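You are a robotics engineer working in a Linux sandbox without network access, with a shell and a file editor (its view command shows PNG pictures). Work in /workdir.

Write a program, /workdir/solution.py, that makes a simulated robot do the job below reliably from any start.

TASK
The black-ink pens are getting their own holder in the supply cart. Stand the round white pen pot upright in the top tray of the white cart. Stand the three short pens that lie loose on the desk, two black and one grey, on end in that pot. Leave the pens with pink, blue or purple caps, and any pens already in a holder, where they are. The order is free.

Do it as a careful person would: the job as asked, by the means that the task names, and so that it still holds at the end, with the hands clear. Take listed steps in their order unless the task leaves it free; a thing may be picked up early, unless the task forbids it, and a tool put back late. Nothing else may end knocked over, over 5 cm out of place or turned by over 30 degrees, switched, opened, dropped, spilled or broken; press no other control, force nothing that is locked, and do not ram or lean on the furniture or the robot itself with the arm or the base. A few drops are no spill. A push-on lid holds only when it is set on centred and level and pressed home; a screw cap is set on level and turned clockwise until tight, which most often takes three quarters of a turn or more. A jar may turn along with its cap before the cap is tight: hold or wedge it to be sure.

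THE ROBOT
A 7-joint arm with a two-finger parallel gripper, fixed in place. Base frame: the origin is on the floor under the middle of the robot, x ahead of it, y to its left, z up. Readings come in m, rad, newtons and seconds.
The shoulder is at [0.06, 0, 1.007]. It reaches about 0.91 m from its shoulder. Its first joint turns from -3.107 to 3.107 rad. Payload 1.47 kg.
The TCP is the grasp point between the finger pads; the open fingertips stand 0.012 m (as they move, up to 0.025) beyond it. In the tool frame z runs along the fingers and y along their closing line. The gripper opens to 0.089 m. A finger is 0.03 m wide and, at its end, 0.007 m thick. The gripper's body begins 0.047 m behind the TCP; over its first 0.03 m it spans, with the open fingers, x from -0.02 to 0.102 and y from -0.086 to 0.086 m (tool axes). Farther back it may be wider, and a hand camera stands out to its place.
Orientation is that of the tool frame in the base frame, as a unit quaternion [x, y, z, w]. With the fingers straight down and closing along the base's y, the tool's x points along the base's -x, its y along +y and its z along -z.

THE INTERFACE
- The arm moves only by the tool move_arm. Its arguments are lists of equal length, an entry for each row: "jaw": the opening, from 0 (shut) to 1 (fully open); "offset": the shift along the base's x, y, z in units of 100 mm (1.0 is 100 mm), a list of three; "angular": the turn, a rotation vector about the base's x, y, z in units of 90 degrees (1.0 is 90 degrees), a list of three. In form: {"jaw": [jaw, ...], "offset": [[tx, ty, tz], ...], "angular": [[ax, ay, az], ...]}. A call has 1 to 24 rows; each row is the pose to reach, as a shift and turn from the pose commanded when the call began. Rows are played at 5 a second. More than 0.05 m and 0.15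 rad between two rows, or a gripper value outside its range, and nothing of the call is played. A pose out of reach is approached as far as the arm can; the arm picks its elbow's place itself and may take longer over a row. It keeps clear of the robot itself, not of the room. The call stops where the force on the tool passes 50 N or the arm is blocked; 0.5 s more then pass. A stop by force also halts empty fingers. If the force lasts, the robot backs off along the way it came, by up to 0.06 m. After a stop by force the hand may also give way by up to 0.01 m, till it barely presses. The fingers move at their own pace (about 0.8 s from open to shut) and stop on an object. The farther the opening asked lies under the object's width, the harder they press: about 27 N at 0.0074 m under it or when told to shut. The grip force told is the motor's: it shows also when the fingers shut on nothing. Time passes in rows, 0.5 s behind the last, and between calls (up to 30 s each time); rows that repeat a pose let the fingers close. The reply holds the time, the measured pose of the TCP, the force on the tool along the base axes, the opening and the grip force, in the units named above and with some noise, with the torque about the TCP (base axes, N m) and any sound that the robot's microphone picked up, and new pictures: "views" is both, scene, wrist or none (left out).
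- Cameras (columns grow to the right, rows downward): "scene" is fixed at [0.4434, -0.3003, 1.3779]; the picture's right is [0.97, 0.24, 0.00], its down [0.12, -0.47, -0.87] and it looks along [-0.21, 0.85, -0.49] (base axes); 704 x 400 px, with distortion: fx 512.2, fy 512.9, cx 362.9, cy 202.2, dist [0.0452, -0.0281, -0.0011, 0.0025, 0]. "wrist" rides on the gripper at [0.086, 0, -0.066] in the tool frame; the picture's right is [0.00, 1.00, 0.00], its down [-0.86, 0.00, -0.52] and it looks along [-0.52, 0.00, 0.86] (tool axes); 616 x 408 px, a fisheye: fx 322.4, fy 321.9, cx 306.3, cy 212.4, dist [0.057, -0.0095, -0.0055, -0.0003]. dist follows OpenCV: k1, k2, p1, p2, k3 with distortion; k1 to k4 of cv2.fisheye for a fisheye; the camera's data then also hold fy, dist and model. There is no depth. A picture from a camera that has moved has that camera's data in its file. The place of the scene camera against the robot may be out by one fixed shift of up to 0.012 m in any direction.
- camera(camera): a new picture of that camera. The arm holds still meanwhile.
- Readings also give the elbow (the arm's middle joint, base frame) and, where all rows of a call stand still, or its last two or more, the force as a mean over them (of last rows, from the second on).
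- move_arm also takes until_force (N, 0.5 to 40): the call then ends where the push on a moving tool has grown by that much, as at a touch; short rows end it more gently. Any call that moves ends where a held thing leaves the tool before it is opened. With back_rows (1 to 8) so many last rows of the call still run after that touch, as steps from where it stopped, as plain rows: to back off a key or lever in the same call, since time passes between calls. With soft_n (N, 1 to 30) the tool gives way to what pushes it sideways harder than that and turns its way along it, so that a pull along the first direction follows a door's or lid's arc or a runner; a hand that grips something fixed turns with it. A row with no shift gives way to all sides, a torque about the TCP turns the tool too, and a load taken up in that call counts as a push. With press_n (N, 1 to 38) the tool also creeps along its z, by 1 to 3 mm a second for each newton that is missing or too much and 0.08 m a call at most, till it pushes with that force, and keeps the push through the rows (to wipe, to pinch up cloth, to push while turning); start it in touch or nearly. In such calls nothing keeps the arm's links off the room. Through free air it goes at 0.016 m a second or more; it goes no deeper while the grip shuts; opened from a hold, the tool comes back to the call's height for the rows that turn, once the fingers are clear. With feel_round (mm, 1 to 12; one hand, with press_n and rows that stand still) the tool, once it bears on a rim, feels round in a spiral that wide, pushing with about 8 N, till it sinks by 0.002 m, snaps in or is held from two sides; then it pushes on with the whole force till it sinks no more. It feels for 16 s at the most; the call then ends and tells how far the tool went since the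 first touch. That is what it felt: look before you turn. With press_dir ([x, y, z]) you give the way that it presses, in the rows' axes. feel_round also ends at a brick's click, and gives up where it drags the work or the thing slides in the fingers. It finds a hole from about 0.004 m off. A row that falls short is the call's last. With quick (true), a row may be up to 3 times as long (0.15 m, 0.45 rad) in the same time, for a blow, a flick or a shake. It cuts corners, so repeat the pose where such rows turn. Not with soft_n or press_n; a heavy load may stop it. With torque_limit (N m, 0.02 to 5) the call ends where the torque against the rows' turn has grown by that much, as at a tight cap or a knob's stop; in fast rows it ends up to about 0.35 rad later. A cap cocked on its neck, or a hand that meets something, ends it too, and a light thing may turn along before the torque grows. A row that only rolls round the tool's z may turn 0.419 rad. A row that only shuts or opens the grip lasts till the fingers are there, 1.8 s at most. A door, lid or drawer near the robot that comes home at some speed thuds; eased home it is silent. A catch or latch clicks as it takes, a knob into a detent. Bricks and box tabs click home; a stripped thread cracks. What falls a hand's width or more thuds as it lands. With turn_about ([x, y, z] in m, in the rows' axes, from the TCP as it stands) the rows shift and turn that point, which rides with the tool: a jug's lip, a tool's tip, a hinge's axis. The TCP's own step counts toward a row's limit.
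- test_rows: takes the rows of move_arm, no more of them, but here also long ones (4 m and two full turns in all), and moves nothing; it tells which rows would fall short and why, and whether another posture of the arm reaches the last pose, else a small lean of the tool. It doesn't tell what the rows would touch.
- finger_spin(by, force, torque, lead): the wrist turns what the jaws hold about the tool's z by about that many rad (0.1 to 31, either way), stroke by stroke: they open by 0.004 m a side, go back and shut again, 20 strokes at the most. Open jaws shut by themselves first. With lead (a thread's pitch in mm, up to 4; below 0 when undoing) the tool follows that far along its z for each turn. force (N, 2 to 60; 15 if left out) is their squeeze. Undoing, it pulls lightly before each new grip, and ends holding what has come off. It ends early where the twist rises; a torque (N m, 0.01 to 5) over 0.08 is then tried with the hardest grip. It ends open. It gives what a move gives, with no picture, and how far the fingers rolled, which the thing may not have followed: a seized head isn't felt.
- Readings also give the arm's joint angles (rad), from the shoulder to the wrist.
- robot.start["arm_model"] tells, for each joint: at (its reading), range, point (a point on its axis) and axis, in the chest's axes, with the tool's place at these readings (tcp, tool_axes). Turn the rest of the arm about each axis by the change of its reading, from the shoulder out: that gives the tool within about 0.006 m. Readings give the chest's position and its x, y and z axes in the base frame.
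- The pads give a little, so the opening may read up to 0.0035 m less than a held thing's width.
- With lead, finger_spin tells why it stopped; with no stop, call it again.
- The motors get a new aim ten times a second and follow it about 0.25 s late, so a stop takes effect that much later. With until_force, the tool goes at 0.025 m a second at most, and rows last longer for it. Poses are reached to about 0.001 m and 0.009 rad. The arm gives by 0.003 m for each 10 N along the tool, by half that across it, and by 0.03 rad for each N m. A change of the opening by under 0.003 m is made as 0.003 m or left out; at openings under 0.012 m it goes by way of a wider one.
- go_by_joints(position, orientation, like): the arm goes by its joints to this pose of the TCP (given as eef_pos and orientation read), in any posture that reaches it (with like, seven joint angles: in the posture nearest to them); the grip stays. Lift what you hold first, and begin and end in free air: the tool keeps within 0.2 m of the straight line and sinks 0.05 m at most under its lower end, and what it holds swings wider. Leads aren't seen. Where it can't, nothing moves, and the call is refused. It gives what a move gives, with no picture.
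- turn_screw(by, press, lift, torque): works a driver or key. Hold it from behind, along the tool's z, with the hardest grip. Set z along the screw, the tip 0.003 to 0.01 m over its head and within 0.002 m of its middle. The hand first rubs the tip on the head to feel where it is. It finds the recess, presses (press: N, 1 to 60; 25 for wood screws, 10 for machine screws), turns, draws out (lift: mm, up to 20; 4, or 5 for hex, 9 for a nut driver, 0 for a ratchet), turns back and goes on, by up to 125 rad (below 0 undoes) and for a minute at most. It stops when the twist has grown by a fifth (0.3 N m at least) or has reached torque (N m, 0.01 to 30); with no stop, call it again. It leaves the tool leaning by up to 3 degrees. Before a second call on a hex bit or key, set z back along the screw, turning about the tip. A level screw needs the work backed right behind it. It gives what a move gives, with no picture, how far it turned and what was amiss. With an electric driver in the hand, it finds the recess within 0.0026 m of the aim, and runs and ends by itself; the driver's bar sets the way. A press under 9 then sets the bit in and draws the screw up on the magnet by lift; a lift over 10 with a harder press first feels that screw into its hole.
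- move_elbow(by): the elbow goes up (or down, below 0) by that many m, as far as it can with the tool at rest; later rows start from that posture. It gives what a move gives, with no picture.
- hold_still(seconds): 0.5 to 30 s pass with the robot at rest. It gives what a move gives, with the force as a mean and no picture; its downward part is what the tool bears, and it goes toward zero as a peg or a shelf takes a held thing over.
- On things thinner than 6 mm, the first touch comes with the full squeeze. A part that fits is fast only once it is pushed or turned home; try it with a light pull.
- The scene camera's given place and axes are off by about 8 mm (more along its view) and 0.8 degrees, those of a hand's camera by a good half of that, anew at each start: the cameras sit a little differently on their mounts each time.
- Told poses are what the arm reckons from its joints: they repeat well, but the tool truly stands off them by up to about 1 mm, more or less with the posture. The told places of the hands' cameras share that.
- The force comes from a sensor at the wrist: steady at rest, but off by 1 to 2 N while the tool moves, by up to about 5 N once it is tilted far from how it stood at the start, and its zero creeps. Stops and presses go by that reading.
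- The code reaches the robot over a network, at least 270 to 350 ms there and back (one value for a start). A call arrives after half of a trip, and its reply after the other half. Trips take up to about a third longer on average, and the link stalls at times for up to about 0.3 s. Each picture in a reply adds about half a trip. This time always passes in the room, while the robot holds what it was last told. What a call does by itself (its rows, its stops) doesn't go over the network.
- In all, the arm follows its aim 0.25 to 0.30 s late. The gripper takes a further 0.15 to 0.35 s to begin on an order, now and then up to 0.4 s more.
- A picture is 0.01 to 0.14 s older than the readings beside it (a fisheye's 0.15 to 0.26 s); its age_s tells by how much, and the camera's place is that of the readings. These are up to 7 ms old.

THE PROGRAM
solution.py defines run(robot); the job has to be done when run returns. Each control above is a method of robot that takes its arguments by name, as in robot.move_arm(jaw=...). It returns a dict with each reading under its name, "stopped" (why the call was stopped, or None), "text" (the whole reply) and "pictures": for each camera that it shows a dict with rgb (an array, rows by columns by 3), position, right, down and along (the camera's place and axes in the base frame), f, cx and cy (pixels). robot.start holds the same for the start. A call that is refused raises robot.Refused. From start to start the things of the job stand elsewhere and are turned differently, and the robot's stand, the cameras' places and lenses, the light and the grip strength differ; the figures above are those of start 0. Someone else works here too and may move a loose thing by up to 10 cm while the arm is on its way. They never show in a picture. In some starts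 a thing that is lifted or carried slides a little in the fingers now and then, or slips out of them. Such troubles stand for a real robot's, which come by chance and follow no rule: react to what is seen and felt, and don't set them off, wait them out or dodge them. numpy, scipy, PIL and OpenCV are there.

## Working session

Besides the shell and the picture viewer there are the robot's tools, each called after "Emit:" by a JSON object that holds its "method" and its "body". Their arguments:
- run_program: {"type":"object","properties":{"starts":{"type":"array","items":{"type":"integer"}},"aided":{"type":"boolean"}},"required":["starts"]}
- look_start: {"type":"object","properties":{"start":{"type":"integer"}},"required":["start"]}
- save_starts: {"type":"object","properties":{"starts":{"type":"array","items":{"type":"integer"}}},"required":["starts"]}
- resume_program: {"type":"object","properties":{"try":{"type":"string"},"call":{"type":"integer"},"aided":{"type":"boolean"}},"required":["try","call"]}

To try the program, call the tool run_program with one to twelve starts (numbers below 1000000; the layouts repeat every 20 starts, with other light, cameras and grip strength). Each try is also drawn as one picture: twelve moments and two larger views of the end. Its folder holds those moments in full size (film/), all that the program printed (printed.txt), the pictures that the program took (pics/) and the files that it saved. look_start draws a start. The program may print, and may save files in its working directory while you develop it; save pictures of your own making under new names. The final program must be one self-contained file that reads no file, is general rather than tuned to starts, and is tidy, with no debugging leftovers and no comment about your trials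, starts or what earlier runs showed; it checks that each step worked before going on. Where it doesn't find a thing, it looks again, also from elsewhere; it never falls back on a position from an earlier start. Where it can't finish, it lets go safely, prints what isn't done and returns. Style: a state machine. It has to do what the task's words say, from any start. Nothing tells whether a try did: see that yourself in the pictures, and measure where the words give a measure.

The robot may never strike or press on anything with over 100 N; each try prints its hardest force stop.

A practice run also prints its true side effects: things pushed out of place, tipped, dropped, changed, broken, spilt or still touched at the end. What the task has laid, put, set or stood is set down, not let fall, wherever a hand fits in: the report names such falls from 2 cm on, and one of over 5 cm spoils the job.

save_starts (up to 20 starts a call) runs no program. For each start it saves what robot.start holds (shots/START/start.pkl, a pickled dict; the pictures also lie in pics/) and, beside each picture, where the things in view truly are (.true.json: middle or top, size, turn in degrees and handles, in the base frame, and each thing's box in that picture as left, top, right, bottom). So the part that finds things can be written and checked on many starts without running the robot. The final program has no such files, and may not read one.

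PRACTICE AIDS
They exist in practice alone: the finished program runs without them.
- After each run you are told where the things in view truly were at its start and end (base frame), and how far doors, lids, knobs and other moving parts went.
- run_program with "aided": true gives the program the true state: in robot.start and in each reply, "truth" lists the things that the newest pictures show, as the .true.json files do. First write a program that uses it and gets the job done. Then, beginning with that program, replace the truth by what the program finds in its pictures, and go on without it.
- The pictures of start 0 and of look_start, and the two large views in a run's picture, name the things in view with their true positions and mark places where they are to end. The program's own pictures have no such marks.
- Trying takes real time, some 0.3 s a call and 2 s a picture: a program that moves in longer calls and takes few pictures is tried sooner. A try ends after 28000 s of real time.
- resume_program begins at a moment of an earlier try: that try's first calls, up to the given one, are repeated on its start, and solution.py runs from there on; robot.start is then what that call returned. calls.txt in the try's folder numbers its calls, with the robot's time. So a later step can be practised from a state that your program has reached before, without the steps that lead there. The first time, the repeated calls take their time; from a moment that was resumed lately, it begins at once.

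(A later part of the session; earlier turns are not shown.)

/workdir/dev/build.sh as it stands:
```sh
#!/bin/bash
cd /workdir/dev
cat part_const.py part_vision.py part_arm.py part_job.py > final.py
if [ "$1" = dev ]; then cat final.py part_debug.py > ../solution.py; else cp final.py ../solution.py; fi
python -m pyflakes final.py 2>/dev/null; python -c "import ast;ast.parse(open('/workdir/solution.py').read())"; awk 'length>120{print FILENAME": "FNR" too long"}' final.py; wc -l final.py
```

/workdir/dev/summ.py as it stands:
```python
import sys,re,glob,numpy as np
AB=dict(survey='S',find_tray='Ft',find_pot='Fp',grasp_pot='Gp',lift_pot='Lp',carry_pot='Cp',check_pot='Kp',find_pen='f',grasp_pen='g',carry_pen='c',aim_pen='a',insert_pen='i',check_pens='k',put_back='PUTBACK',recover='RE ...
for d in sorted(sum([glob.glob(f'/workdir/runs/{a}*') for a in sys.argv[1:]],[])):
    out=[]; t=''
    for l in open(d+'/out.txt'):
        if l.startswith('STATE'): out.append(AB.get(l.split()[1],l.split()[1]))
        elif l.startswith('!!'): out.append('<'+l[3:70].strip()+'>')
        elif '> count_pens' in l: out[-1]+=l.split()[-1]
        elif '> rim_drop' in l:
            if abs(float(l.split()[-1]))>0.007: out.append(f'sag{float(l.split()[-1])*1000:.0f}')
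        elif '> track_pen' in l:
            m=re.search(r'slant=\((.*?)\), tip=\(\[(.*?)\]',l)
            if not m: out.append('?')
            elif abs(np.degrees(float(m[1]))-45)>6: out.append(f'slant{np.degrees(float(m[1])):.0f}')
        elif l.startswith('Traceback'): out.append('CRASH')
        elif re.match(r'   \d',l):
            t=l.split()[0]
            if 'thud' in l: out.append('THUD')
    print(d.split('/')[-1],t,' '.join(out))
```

```bash
cd /workdir/dev; python summ.py 022 | cut -c1-220; for s in 27 1008 31 55; do echo == $s; sed -n '/STATE lift_pot/,$p' ../runs/022_start$s/out.txt | grep -v low_route | cut -c1-135 | sed -E 's/\[ ?[-0-9. ]+\]  *$//' | head -42; done; grep -h low_route ../runs/022_*/out.txt | cut -c1-170 | awk '!s[$0]++' | head -30
```

```text
022_start1008 96.6 S Ft Fp Gp Gp Lp Cp <CARRY_POT: stopped in row 5: the held thing left the tool; the comm> RECOVER Fp Gp Lp Cp Kp <The pot stands in the top tray with the three pens in it.>
022_start11 61.2 S Ft Fp Gp Lp Cp Kp <The pot stands in the top tray with the three pens in it.>
022_start12 82.9 S Ft Fp Gp Lp sag27 <The pot slid in the fingers; taking it anew.> PUTBACK Gp Lp Cp Kp <The pot stands in the top tray with the three pens in it.>
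022_start14 62.1 S Ft Fp Gp Lp Cp Kp <The pot stands in the top tray with the three pens in it.>
022_start27 91.0 S Ft Fp Gp Lp <LIFT_POT: stopped in row 8: the held thing left the tool; the comma> RECOVER Fp Gp Lp Cp Kp <The pot stands in the top tray with the three pens in it.>
022_start31 88.1 S Ft Fp Gp Lp <LIFT_POT: stopped in row 8: the held thing left the tool; the comma> RECOVER Fp Gp Lp Cp Kp <The pot stands in the top tray with the three pens in it.>
022_start40 74.0 S Ft Fp Gp Fp Gp Lp Cp Kp <The pot stands in the top tray with the three pens in it.>
022_start41 58.6 S Ft Fp Gp Lp Cp Kp <The pot stands in the top tray with the three pens in it.>
022_start49 64.2 S Ft Fp Gp Lp Cp Kp <The pot stands in the top tray with the three pens in it.>
022_start50 60.4 S Ft Fp Gp Gp Lp Cp Kp <The pot stands in the top tray with the three pens in it.>
022_start52 57.4 S Ft Fp Gp Lp Cp Kp <The pot stands in the top tray with the three pens in it.>
022_start55 66.7 S Ft Fp Gp Gp Lp Cp Kp <The pot stands in the top tray with the three pens in it.>
== 27
STATE lift_pot
   43.8 [0.4479 0.6627 0.8981] [60. 16.] F [-0.1, 0.2, -0.4] op 0.0772 0.1 [ 1.02  1.02  0.04  0.78 -0.03  1.07  0.01] stopped in row 8
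!! LIFT_POT: stopped in row 8: the held thing left the tool; the commanded pose is now the measured one
STATE recover
   44.9 [0.4481 0.6628 0.8978] [60. 16.] F [0.1, 0.5, 0.0] op 0.0772 0.0 
      see 7 pen pot [0.444, 0.653, 0.809] 45.0 0 tool [-34.3   1.7  82.6]
   47.0 [0.4482 0.6628 0.8979] [60. 16.] F [0.0, -0.1, 0.0] op 0.0872 0.2 
   48.5 [0.4474 0.6627 0.9199] [60. 16.] F [0.0, 0.2, 0.1] op 0.0872 0.1 
   51.2 [0.3637 0.5177 1.0504] [60. 16.] F [-0.5, -0.1, 0.2] op 0.0872 0.1 
   52.7 [0.3638 0.5179 1.0499] [60. 16.] F [-0.1, 0.0, 0.2] op 0.0872 0.1 
STATE find_pot
   54.5 [0.3632 0.5173 1.0996] [60. 42.] F [0.0, -0.1, -0.1] op 0.0872 0.1 
   55.6 [0.3631 0.5176 1.1   ] [60. 42.] F [0.1, 0.1, 0.1] op 0.0872 0.0 
    > find_pot_on_desk 8 Pot(rim=([0.4441, 0.6537, 0.858 ]), score=(0.60689044))
    > find_pot_in_tray 8 None
    > mount_error 8 [ 0.0002  0.0002 -0.0002]
STATE grasp_pot
   59.8 [0.4342 0.6358 0.8979] [59. 24.] F [0.0, -0.1, 0.0] op 0.0872 0.2 
   60.9 [0.4342 0.6357 0.8985] [59. 24.] F [-0.2, -0.2, 0.4] op 0.0872 0.1 
      see 9 pen pot [0.444, 0.653, 0.809] 45.0 0 tool [-17.9   0.   89.9]
    > find_pot_on_desk 9 Pot(rim=([0.4429, 0.6536, 0.858 ]), score=(0.81257))
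   62.9 [0.4376 0.6439 0.9006] [60. 12.] F [-0.1, 0.0, 0.2] op 0.0872 0.1 
   67.2 [0.4441 0.6564 0.8222] [60. 12.] F [0.3, -0.2, 0.2] op 0.0872 0.0 
   69.1 [0.4442 0.6563 0.8224] [60. 12.] F [0.1, 0.0, 0.3] op 0.082 16.3 
STATE lift_pot
   71.6 [0.4434 0.6556 0.8994] [60. 12.] F [-0.1, 0.2, 0.1] op 0.082 16.6 
   72.7 [0.4435 0.6555 0.8989] [60. 12.] F [-0.1, 0.1, -0.7] op 0.082 16.5 
      see 10 pen pot [0.443, 0.653, 0.885] 45.0 0 tool [-5.2  0.9 13.1]
    > rim_drop 10 0.0
STATE carry_pot
   78.2 [-0.0686  0.6475  0.8991] [102.  12.] F [-0.4, -0.4, -0.4] op 0.0815 15.4 
   80.3 [-0.0688  0.6471  0.8099] [102.  12.] F [0.3, 0.0, -0.6] op 0.0815 15.7 
   83.5 [-0.0682  0.6478  0.7621] [102.  12.] F [0.3, -0.1, -0.4] op 0.0815 15.9 
   85.7 [-0.0688  0.6485  0.7555] [102.  12.] F [0.2, -0.3, 0.4] op 0.0815 15.7 [ 1.59  0.8   0.21  1.6  -0.27  0.56  0.16] stopped in 
   87.6 [-0.0687  0.6477  0.7553] [102.  12.] F [-0.1, -0.4, 0.0] op 0.0887 0.1 
   89.9 [-0.0657  0.6352  0.8336] [102.  12.] F [-0.1, 0.0, 0.1] op 0.0887 0.1 
STATE check_pot
   91.0 [-0.0658  0.6353  0.8335] [102.  12.] F [0.3, -0.1, 0.1] op 0.0887 0.1 
      see 11 pen pot [-0.068, 0.645, 0.741] 83.0 0 tool [-9.7  0.2 92.5]
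    > find_pot_in_tray 11 Pot(rim=([-0.0706,  0.6451,  0.79  ]), score=(0.7987605))
!! The pot stands in the top tray with the three pens in it.
== 1008
STATE lift_pot
   45.1 [0.4669 0.6735 0.8989] [58. 20.] F [0.1, 0.3, -0.8] op 0.0817 12.4 
   46.2 [0.4669 0.6734 0.8991] [58. 20.] F [0.0, 0.2, -0.7] op 0.0817 12.6 
      see 8 pen pot [0.465, 0.67, 0.886] 100.0 0 tool [-8.1  0.1 11. ]
    > rim_drop 8 0.0010000000000000009
STATE carry_pot
   48.7 [0.3467 0.6195 0.8989] [66. 20.] F [-0.3, 0.1, -0.3] op 0.0768 0.1 [ 1.08  0.55  0.07  1.6  -0.05  0.64  0.02] stopped in row 5
!! CARRY_POT: stopped in row 5: the held thing left the tool; the commanded pose is now the measured one
STATE recover
   49.8 [0.3468 0.6196 0.899 ] [66. 20.] F [-0.1, -0.2, 0.1] op 0.0768 0.1 
      see 9 pen pot [0.425, 0.648, 0.809] 111.0 0 tool [ 23.9  59.6 104.4]
   51.9 [0.3467 0.6196 0.8989] [66. 20.] F [-0.1, -0.1, 0.2] op 0.0866 0.0 
   53.5 [0.3464 0.6191 0.9195] [66. 20.] F [-0.2, 0.3, -0.1] op 0.0866 0.1 
   55.9 [0.3123 0.5443 1.0508] [66. 20.] F [0.0, 0.3, 0.2] op 0.0866 0.1 
   57.4 [0.3124 0.5445 1.0505] [66. 20.] F [-0.2, 0.3, 0.2] op 0.0866 0.2 
STATE find_pot
   59.1 [0.313 0.544 1.1  ] [65. 42.] F [-0.6, 0.2, 0.4] op 0.0866 0.0 
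   60.2 [0.3125 0.5448 1.1002] [65. 42.] F [-0.3, 0.0, 0.3] op 0.0866 0.1 
    > find_pot_on_desk 10 Pot(rim=([0.424, 0.649, 0.858]), score=(0.5333698))
    > find_pot_in_tray 10 None
    > mount_error 10 [-0.0002  0.      0.    ]
STATE grasp_pot
   64.3 [0.4141 0.6299 0.898 ] [61. 24.] F [-0.1, 0.3, 0.1] op 0.0866 0.0 
   65.4 [0.4138 0.63   0.8983] [61. 24.] F [0.1, 0.3, 0.3] op 0.0866 0.0 
      see 11 pen pot [0.425, 0.648, 0.809] 111.0 0 tool [-17.    0.7  90.2]
    > find_pot_on_desk 11 Pot(rim=([0.4253, 0.6477, 0.858 ]), score=(0.77015805))
   67.4 [0.4197 0.6392 0.9005] [61. 12.] F [-0.1, 0.3, 0.2] op 0.0866 0.1 
   71.9 [0.427  0.6497 0.8225] [61. 12.] F [-0.2, 0.5, 0.1] op 0.0866 0.1 
   73.8 [0.4268 0.6498 0.8223] [61. 12.] F [-0.2, 0.5, 0.4] op 0.0802 9.0 
STATE lift_pot
   76.4 [0.4262 0.6493 0.8989] [61. 12.] F [-0.2, -0.1, -0.7] op 0.0802 8.8 
   77.6 [0.4262 0.6493 0.899 ] [61. 12.] F [-0.2, 0.1, -0.7] op 0.0802 8.7 
      see 12 pen pot [0.425, 0.647, 0.886] 111.0 1 tool [-5.3  0.2 12.2]
    > rim_drop 12 -0.0010000000000000009
STATE carry_pot
   83.2 [-0.0713  0.6442  0.8986] [101.  12.] F [-0.2, 0.3, -0.9] op 0.0802 8.6 
   85.5 [-0.0711  0.6445  0.81  ] [101.  12.] F [-0.2, 0.1, -0.9] op 0.0802 9.0 
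   88.7 [-0.0713  0.6444  0.7626] [101.  12.] F [-0.2, 0.4, -0.7] op 0.0802 9.0 
   91.0 [-0.0711  0.6449  0.7543] [101.  12.] F [-0.2, 0.2, 0.3] op 0.0802 8.2 [ 1.59  0.79  0.21  1.61 -0.27  0.55  0.17] stopped in r
   93.1 [-0.0712  0.644   0.7543] [101.  12.] F [-0.4, 0.2, 0.1] op 0.0889 0.0 
   95.5 [-0.069   0.632   0.8329] [101.  12.] F [-0.2, 0.6, 0.1] op 0.0889 0.0 
STATE check_pot
== 31
STATE lift_pot
   42.0 [0.575  0.6381 0.9033] [51. 28.] F [0.7, 0.2, 0.0] op 0.0772 0.4 [ 0.89  1.11  0.    0.69 -0.01  0.85  0.01] stopped in row 8: 
!! LIFT_POT: stopped in row 8: the held thing left the tool; the commanded pose is now the measured one
STATE recover
   43.0 [0.575  0.6381 0.9033] [51. 28.] F [0.7, 0.2, -0.2] op 0.0772 0.1 
      see 7 pen pot [0.559, 0.626, 0.809] -137.0 0 tool [-61.4  -4.8  74.2]
   45.1 [0.575  0.6381 0.9033] [51. 28.] F [0.8, 0.2, 0.0] op 0.0872 0.0 
   48.0 [0.4366 0.4663 1.0497] [51. 28.] F [1.0, 0.1, -0.2] op 0.0872 0.1 
   49.4 [0.4368 0.4666 1.0496] [51. 28.] F [0.8, 0.1, -0.1] op 0.0872 0.0 
STATE find_pot
   50.9 [0.4372 0.4669 1.0996] [51. 42.] F [1.0, -0.1, -0.1] op 0.0872 0.0 
   52.0 [0.4374 0.4668 1.1001] [51. 42.] F [1.3, 0.0, -0.1] op 0.0872 0.1 
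    > find_pot_on_desk 8 Pot(rim=([0.5606, 0.628 , 0.858 ]), score=(0.5525558))
    > find_pot_in_tray 8 None
    > mount_error 8 [ 0.0005  0.     -0.0003]
STATE grasp_pot
   56.4 [0.547  0.6116 0.8982] [51. 24.] F [0.9, 0.2, 0.3] op 0.0872 0.0 
   57.5 [0.5469 0.6115 0.8983] [51. 24.] F [0.8, 0.0, 0.2] op 0.0872 0.0 
      see 9 pen pot [0.559, 0.626, 0.809] -137.0 0 tool [-19.3   0.7  89.2]
    > find_pot_on_desk 9 Pot(rim=([0.5592, 0.6252, 0.858 ]), score=(0.7904235))
   59.2 [0.5462 0.6097 0.8986] [52. 24.] F [0.8, 0.2, -0.3] op 0.0872 0.1 
   63.6 [0.5618 0.6276 0.8236] [51. 24.] F [0.5, -0.2, 0.1] op 0.0872 0.1 
   66.3 [0.5616 0.6278 0.824 ] [51. 24.] F [0.7, 0.1, 0.1] op 0.0816 17.0 
STATE lift_pot
   68.7 [0.5617 0.6279 0.9006] [51. 24.] F [1.0, 0.1, -1.0] op 0.0816 16.7 
   69.8 [0.5618 0.6278 0.9007] [51. 24.] F [1.0, 0.3, -0.9] op 0.0816 17.0 
      see 10 pen pot [0.559, 0.626, 0.886] -137.0 1 tool [-8.9 -1.  12.1]
    > rim_drop 10 0.0010000000000000009
STATE carry_pot
   75.7 [-0.019   0.651   0.9007] [97. 24.] F [0.7, -0.4, -1.5] op 0.0816 16.6 
   77.8 [-0.0191  0.651   0.8118] [97. 24.] F [0.6, -0.1, -1.4] op 0.0816 17.1 
   80.9 [-0.019   0.6504  0.7635] [97. 24.] F [0.6, -0.1, -1.2] op 0.0816 16.8 
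   83.1 [-0.019   0.6514  0.7562] [97. 24.] F [0.8, -0.3, 0.2] op 0.0816 16.8 [ 1.53  0.73  0.15  1.83 -0.36  0.18  0.27] stopped in ro
   84.8 [-0.019   0.6514  0.7562] [97. 24.] F [0.6, -0.5, -0.4] op 0.0888 0.1 
   87.0 [-0.0161  0.6265  0.8307] [97. 24.] F [0.7, -0.5, -0.5] op 0.0888 0.1 
STATE check_pot
   88.1 [-0.0162  0.6266  0.8307] [97. 24.] F [0.9, -0.3, -0.6] op 0.0888 0.0 
      see 11 pen pot [-0.019, 0.648, 0.741] -91.0 0 tool [-17.2  -0.1  90.6]
    > find_pot_in_tray 11 Pot(rim=([-0.0186,  0.6483,  0.79  ]), score=(0.85851264))
!! The pot stands in the top tray with the three pens in it.
== 55
STATE lift_pot
   45.7 [0.5715 0.6877 0.9108] [53. 40.] F [1.7, 2.5, -1.4] op 0.0803 10.7 
   46.8 [0.5715 0.6876 0.9107] [53. 40.] F [1.7, 2.6, -1.4] op 0.0803 10.7 
      see 8 pen pot [0.568, 0.683, 0.885] 159.0 0 tool [-21.   -0.   15.9]
    > rim_drop 8 -0.0010000000000000009
STATE carry_pot
   52.8 [-0.0679  0.6075  0.911 ] [102.  40.] F [-1.3, 1.6, -2.1] op 0.08 10.2 
   54.2 [-0.0679  0.6498  0.9116] [101.  40.] F [-0.9, 1.5, -1.9] op 0.08 9.8 
   56.3 [-0.0682  0.6501  0.8205] [101.  40.] F [-1.2, 1.3, -1.9] op 0.08 10.5 
   59.4 [-0.0676  0.6498  0.775 ] [101.  40.] F [-1.0, 1.3, -1.9] op 0.08 9.9 
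   61.4 [-0.0674  0.6499  0.7697] [101.  40.] F [-1.1, 1.6, -0.4] op 0.08 9.8 [ 1.8   0.73 -0.08  1.98 -0.22 -0.28  0.22] stopped in ro
   63.3 [-0.0674  0.6499  0.7698] [101.  40.] F [-1.0, 1.4, -0.9] op 0.089 0.1 
   65.6 [-0.0607  0.6118  0.8354] [101.  40.] F [-1.3, 1.4, -1.3] op 0.089 0.1 
STATE check_pot
   66.7 [-0.0607  0.612   0.8355] [101.  40.] F [-1.2, 1.3, -1.2] op 0.089 0.0 
      see 9 pen pot [-0.067, 0.643, 0.741] -156.0 0 tool [-36.6  -0.1  92.7]
    > find_pot_in_tray 9 Pot(rim=([-0.0675,  0.6439,  0.79  ]), score=(0.8320515))
!! The pot stands in the top tray with the three pens in it.
    > low_route 5 [([0.4263, 0.6118, 0.935 ]), ([0.2747, 0.5855, 0.935 ]), ([-0.0701,  0.5803,  0.935 ]), ([-0.071 ,  0.6426,  0.935 ])]
    > low_route 6 [([0.4656, 0.6703, 0.935 ]), ([0.2747, 0.5855, 0.935 ]), ([-0.0701,  0.5803,  0.935 ]), ([-0.071 ,  0.6426,  0.935 ])]
    > low_route 7 [([0.4649, 0.6703, 0.935 ]), ([0.2747, 0.5855, 0.935 ]), ([-0.0701,  0.5803,  0.935 ]), ([-0.071 ,  0.6426,  0.935 ])]
    > low_route 8 [([0.4649, 0.6703, 0.935 ]), ([0.2747, 0.5855, 0.935 ]), ([-0.0701,  0.5803,  0.935 ]), ([-0.071 ,  0.6426,  0.935 ])]
    > low_route 10 [([0.424, 0.649, 0.935]), ([0.2747, 0.5855, 0.935 ]), ([-0.0701,  0.5803,  0.935 ]), ([-0.071 ,  0.6426,  0.935 ])]
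    > low_route 11 [([0.4253, 0.6477, 0.935 ]), ([0.2747, 0.5855, 0.935 ]), ([-0.0701,  0.5803,  0.935 ]), ([-0.071 ,  0.6426,  0.935 ])]
    > low_route 12 [([0.4253, 0.6477, 0.935 ]), ([0.2747, 0.5855, 0.935 ]), ([-0.0701,  0.5803,  0.935 ]), ([-0.071 ,  0.6426,  0.935 ])]
    > low_route 5 [([0.573 , 0.6346, 0.935 ]), ([0.326 , 0.5864, 0.935 ]), ([-0.0174,  0.5864,  0.935 ]), ([-0.0174,  0.6457,  0.935 ])]
    > low_route 6 [([0.5705, 0.6355, 0.935 ]), ([0.326 , 0.5864, 0.935 ]), ([-0.0174,  0.5864,  0.935 ]), ([-0.0174,  0.6457,  0.935 ])]
    > low_route 7 [([0.5705, 0.6355, 0.935 ]), ([0.326 , 0.5864, 0.935 ]), ([-0.0174,  0.5864,  0.935 ]), ([-0.0174,  0.6457,  0.935 ])]
    > low_route 5 [([0.4792, 0.6137, 0.935 ]), ([0.3183, 0.5902, 0.935 ]), ([-0.0262,  0.5902,  0.935 ]), ([-0.0262,  0.6487,  0.935 ])]
    > low_route 6 [([0.4793, 0.6092, 0.935 ]), ([0.3183, 0.5902, 0.935 ]), ([-0.0262,  0.5902,  0.935 ]), ([-0.0262,  0.6487,  0.935 ])]
    > low_route 7 [([0.4793, 0.6092, 0.935 ]), ([0.3183, 0.5902, 0.935 ]), ([-0.0262,  0.5902,  0.935 ]), ([-0.0262,  0.6487,  0.935 ])]
    > low_route 8 [([0.4781, 0.6106, 0.935 ]), ([0.3183, 0.5902, 0.935 ]), ([-0.0262,  0.5902,  0.935 ]), ([-0.0262,  0.6487,  0.935 ])]
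    > low_route 9 [([0.4781, 0.6106, 0.935 ]), ([0.3183, 0.5902, 0.935 ]), ([-0.0262,  0.5902,  0.935 ]), ([-0.0262,  0.6487,  0.935 ])]
    > low_route 5 [([0.7864, 0.0731, 0.935 ]), ([0.4967, 0.1732, 0.935 ]), ([0.2475, 0.4151, 0.935 ]), ([0.3052, 0.4744, 0.935 ])]
    > low_route 6 [([0.7841, 0.0739, 0.935 ]), ([0.4967, 0.1732, 0.935 ]), ([0.2475, 0.4151, 0.935 ]), ([0.3052, 0.4744, 0.935 ])]
    > low_route 7 [([0.7841, 0.0739, 0.935 ]), ([0.4967, 0.1732, 0.935 ]), ([0.2475, 0.4151, 0.935 ]), ([0.3052, 0.4744, 0.935 ])]
    > low_route 5 [([0.449 , 0.6602, 0.935 ]), ([0.275 , 0.5818, 0.935 ]), ([-0.0695,  0.5869,  0.935 ]), ([-0.0686,  0.6454,  0.935 ])]
    > low_route 6 [([0.4469, 0.6605, 0.935 ]), ([0.275 , 0.5818, 0.935 ]), ([-0.0695,  0.5869,  0.935 ]), ([-0.0686,  0.6454,  0.935 ])]
    > low_route 8 [([0.4441, 0.6537, 0.935 ]), ([0.275 , 0.5818, 0.935 ]), ([-0.0695,  0.5869,  0.935 ]), ([-0.0686,  0.6454,  0.935 ])]
    > low_route 9 [([0.4429, 0.6536, 0.935 ]), ([0.275 , 0.5818, 0.935 ]), ([-0.0695,  0.5869,  0.935 ]), ([-0.0686,  0.6454,  0.935 ])]
    > low_route 10 [([0.4429, 0.6536, 0.935 ]), ([0.275 , 0.5818, 0.935 ]), ([-0.0695,  0.5869,  0.935 ]), ([-0.0686,  0.6454,  0.935 ])]
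    > low_route 5 [([0.5747, 0.6369, 0.935 ]), ([0.3255, 0.5849, 0.935 ]), ([-0.019 ,  0.5849,  0.935 ]), ([-0.019 ,  0.6474,  0.935 ])]
    > low_route 6 [([0.5728, 0.6348, 0.935 ]), ([0.3255, 0.5849, 0.935 ]), ([-0.019 ,  0.5849,  0.935 ]), ([-0.019 ,  0.6474,  0.935 ])]
    > low_route 8 [([0.5606, 0.628 , 0.935 ]), ([0.3255, 0.5849, 0.935 ]), ([-0.019 ,  0.5849,  0.935 ]), ([-0.019 ,  0.6474,  0.935 ])]
    > low_route 9 [([0.5592, 0.6252, 0.935 ]), ([0.3255, 0.5849, 0.935 ]), ([-0.019 ,  0.5849,  0.935 ]), ([-0.019 ,  0.6474,  0.935 ])]
    > low_route 10 [([0.5592, 0.6252, 0.935 ]), ([0.3255, 0.5849, 0.935 ]), ([-0.019 ,  0.5849,  0.935 ]), ([-0.019 ,  0.6474,  0.935 ])]
    > low_route 5 [([0.4895, 0.6376, 0.935 ]), ([0.274, 0.531, 0.935]), ([-0.0713,  0.5362,  0.935 ]), ([-0.0703,  0.5988,  0.935 ])]
    > low_route 7 [([0.4033, 0.6491, 0.935 ]), ([0.274, 0.531, 0.935]), ([-0.0713,  0.5362,  0.935 ]), ([-0.0703,  0.5988,  0.935 ])]
```

View /workdir/runs/022_start55/film.png

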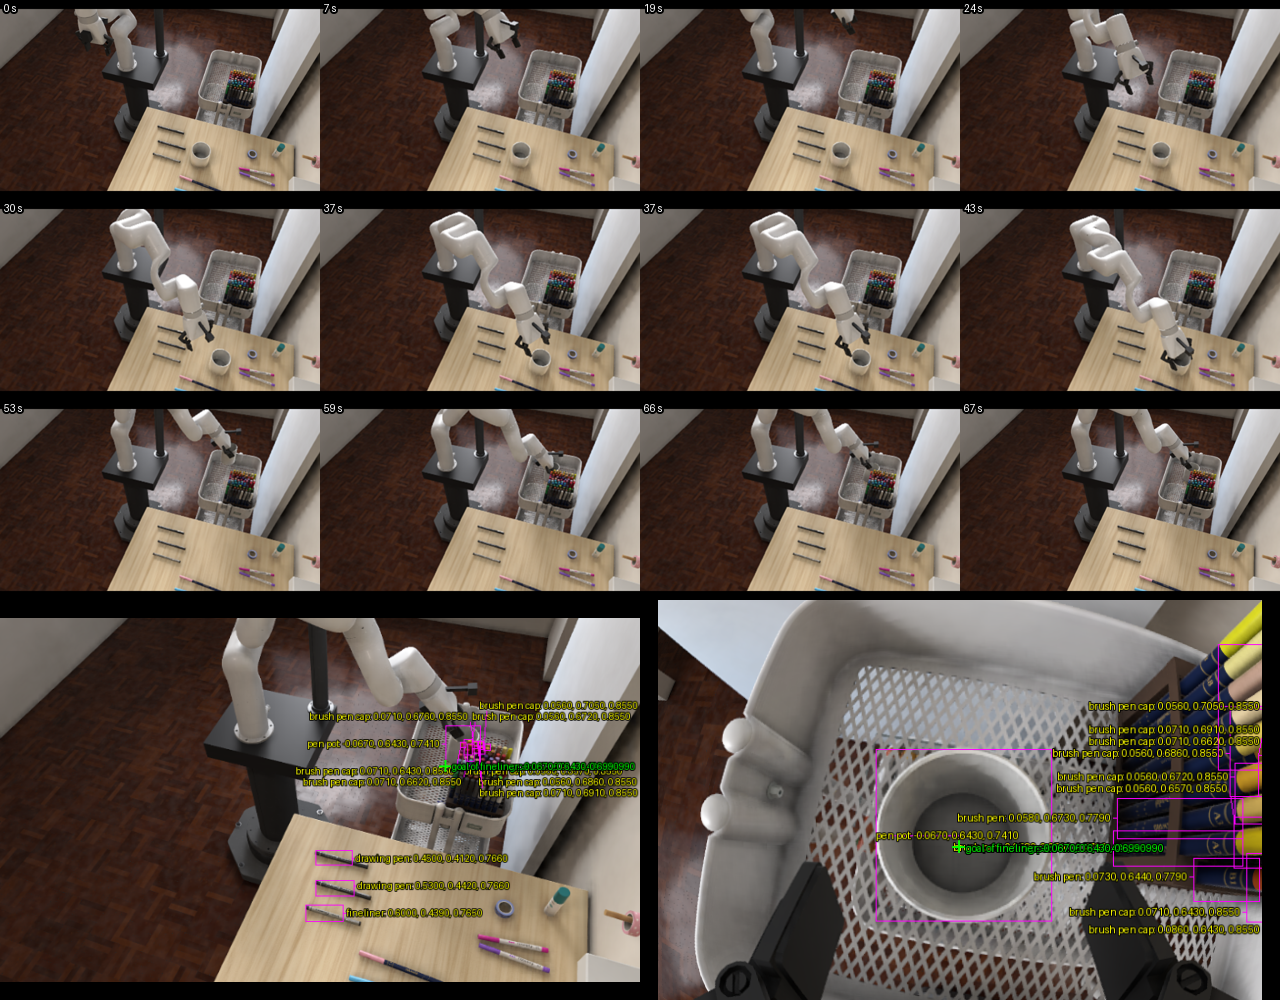

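```bash
cd /workdir/dev; ./build.sh dev
```

```text
1019 final.py
```

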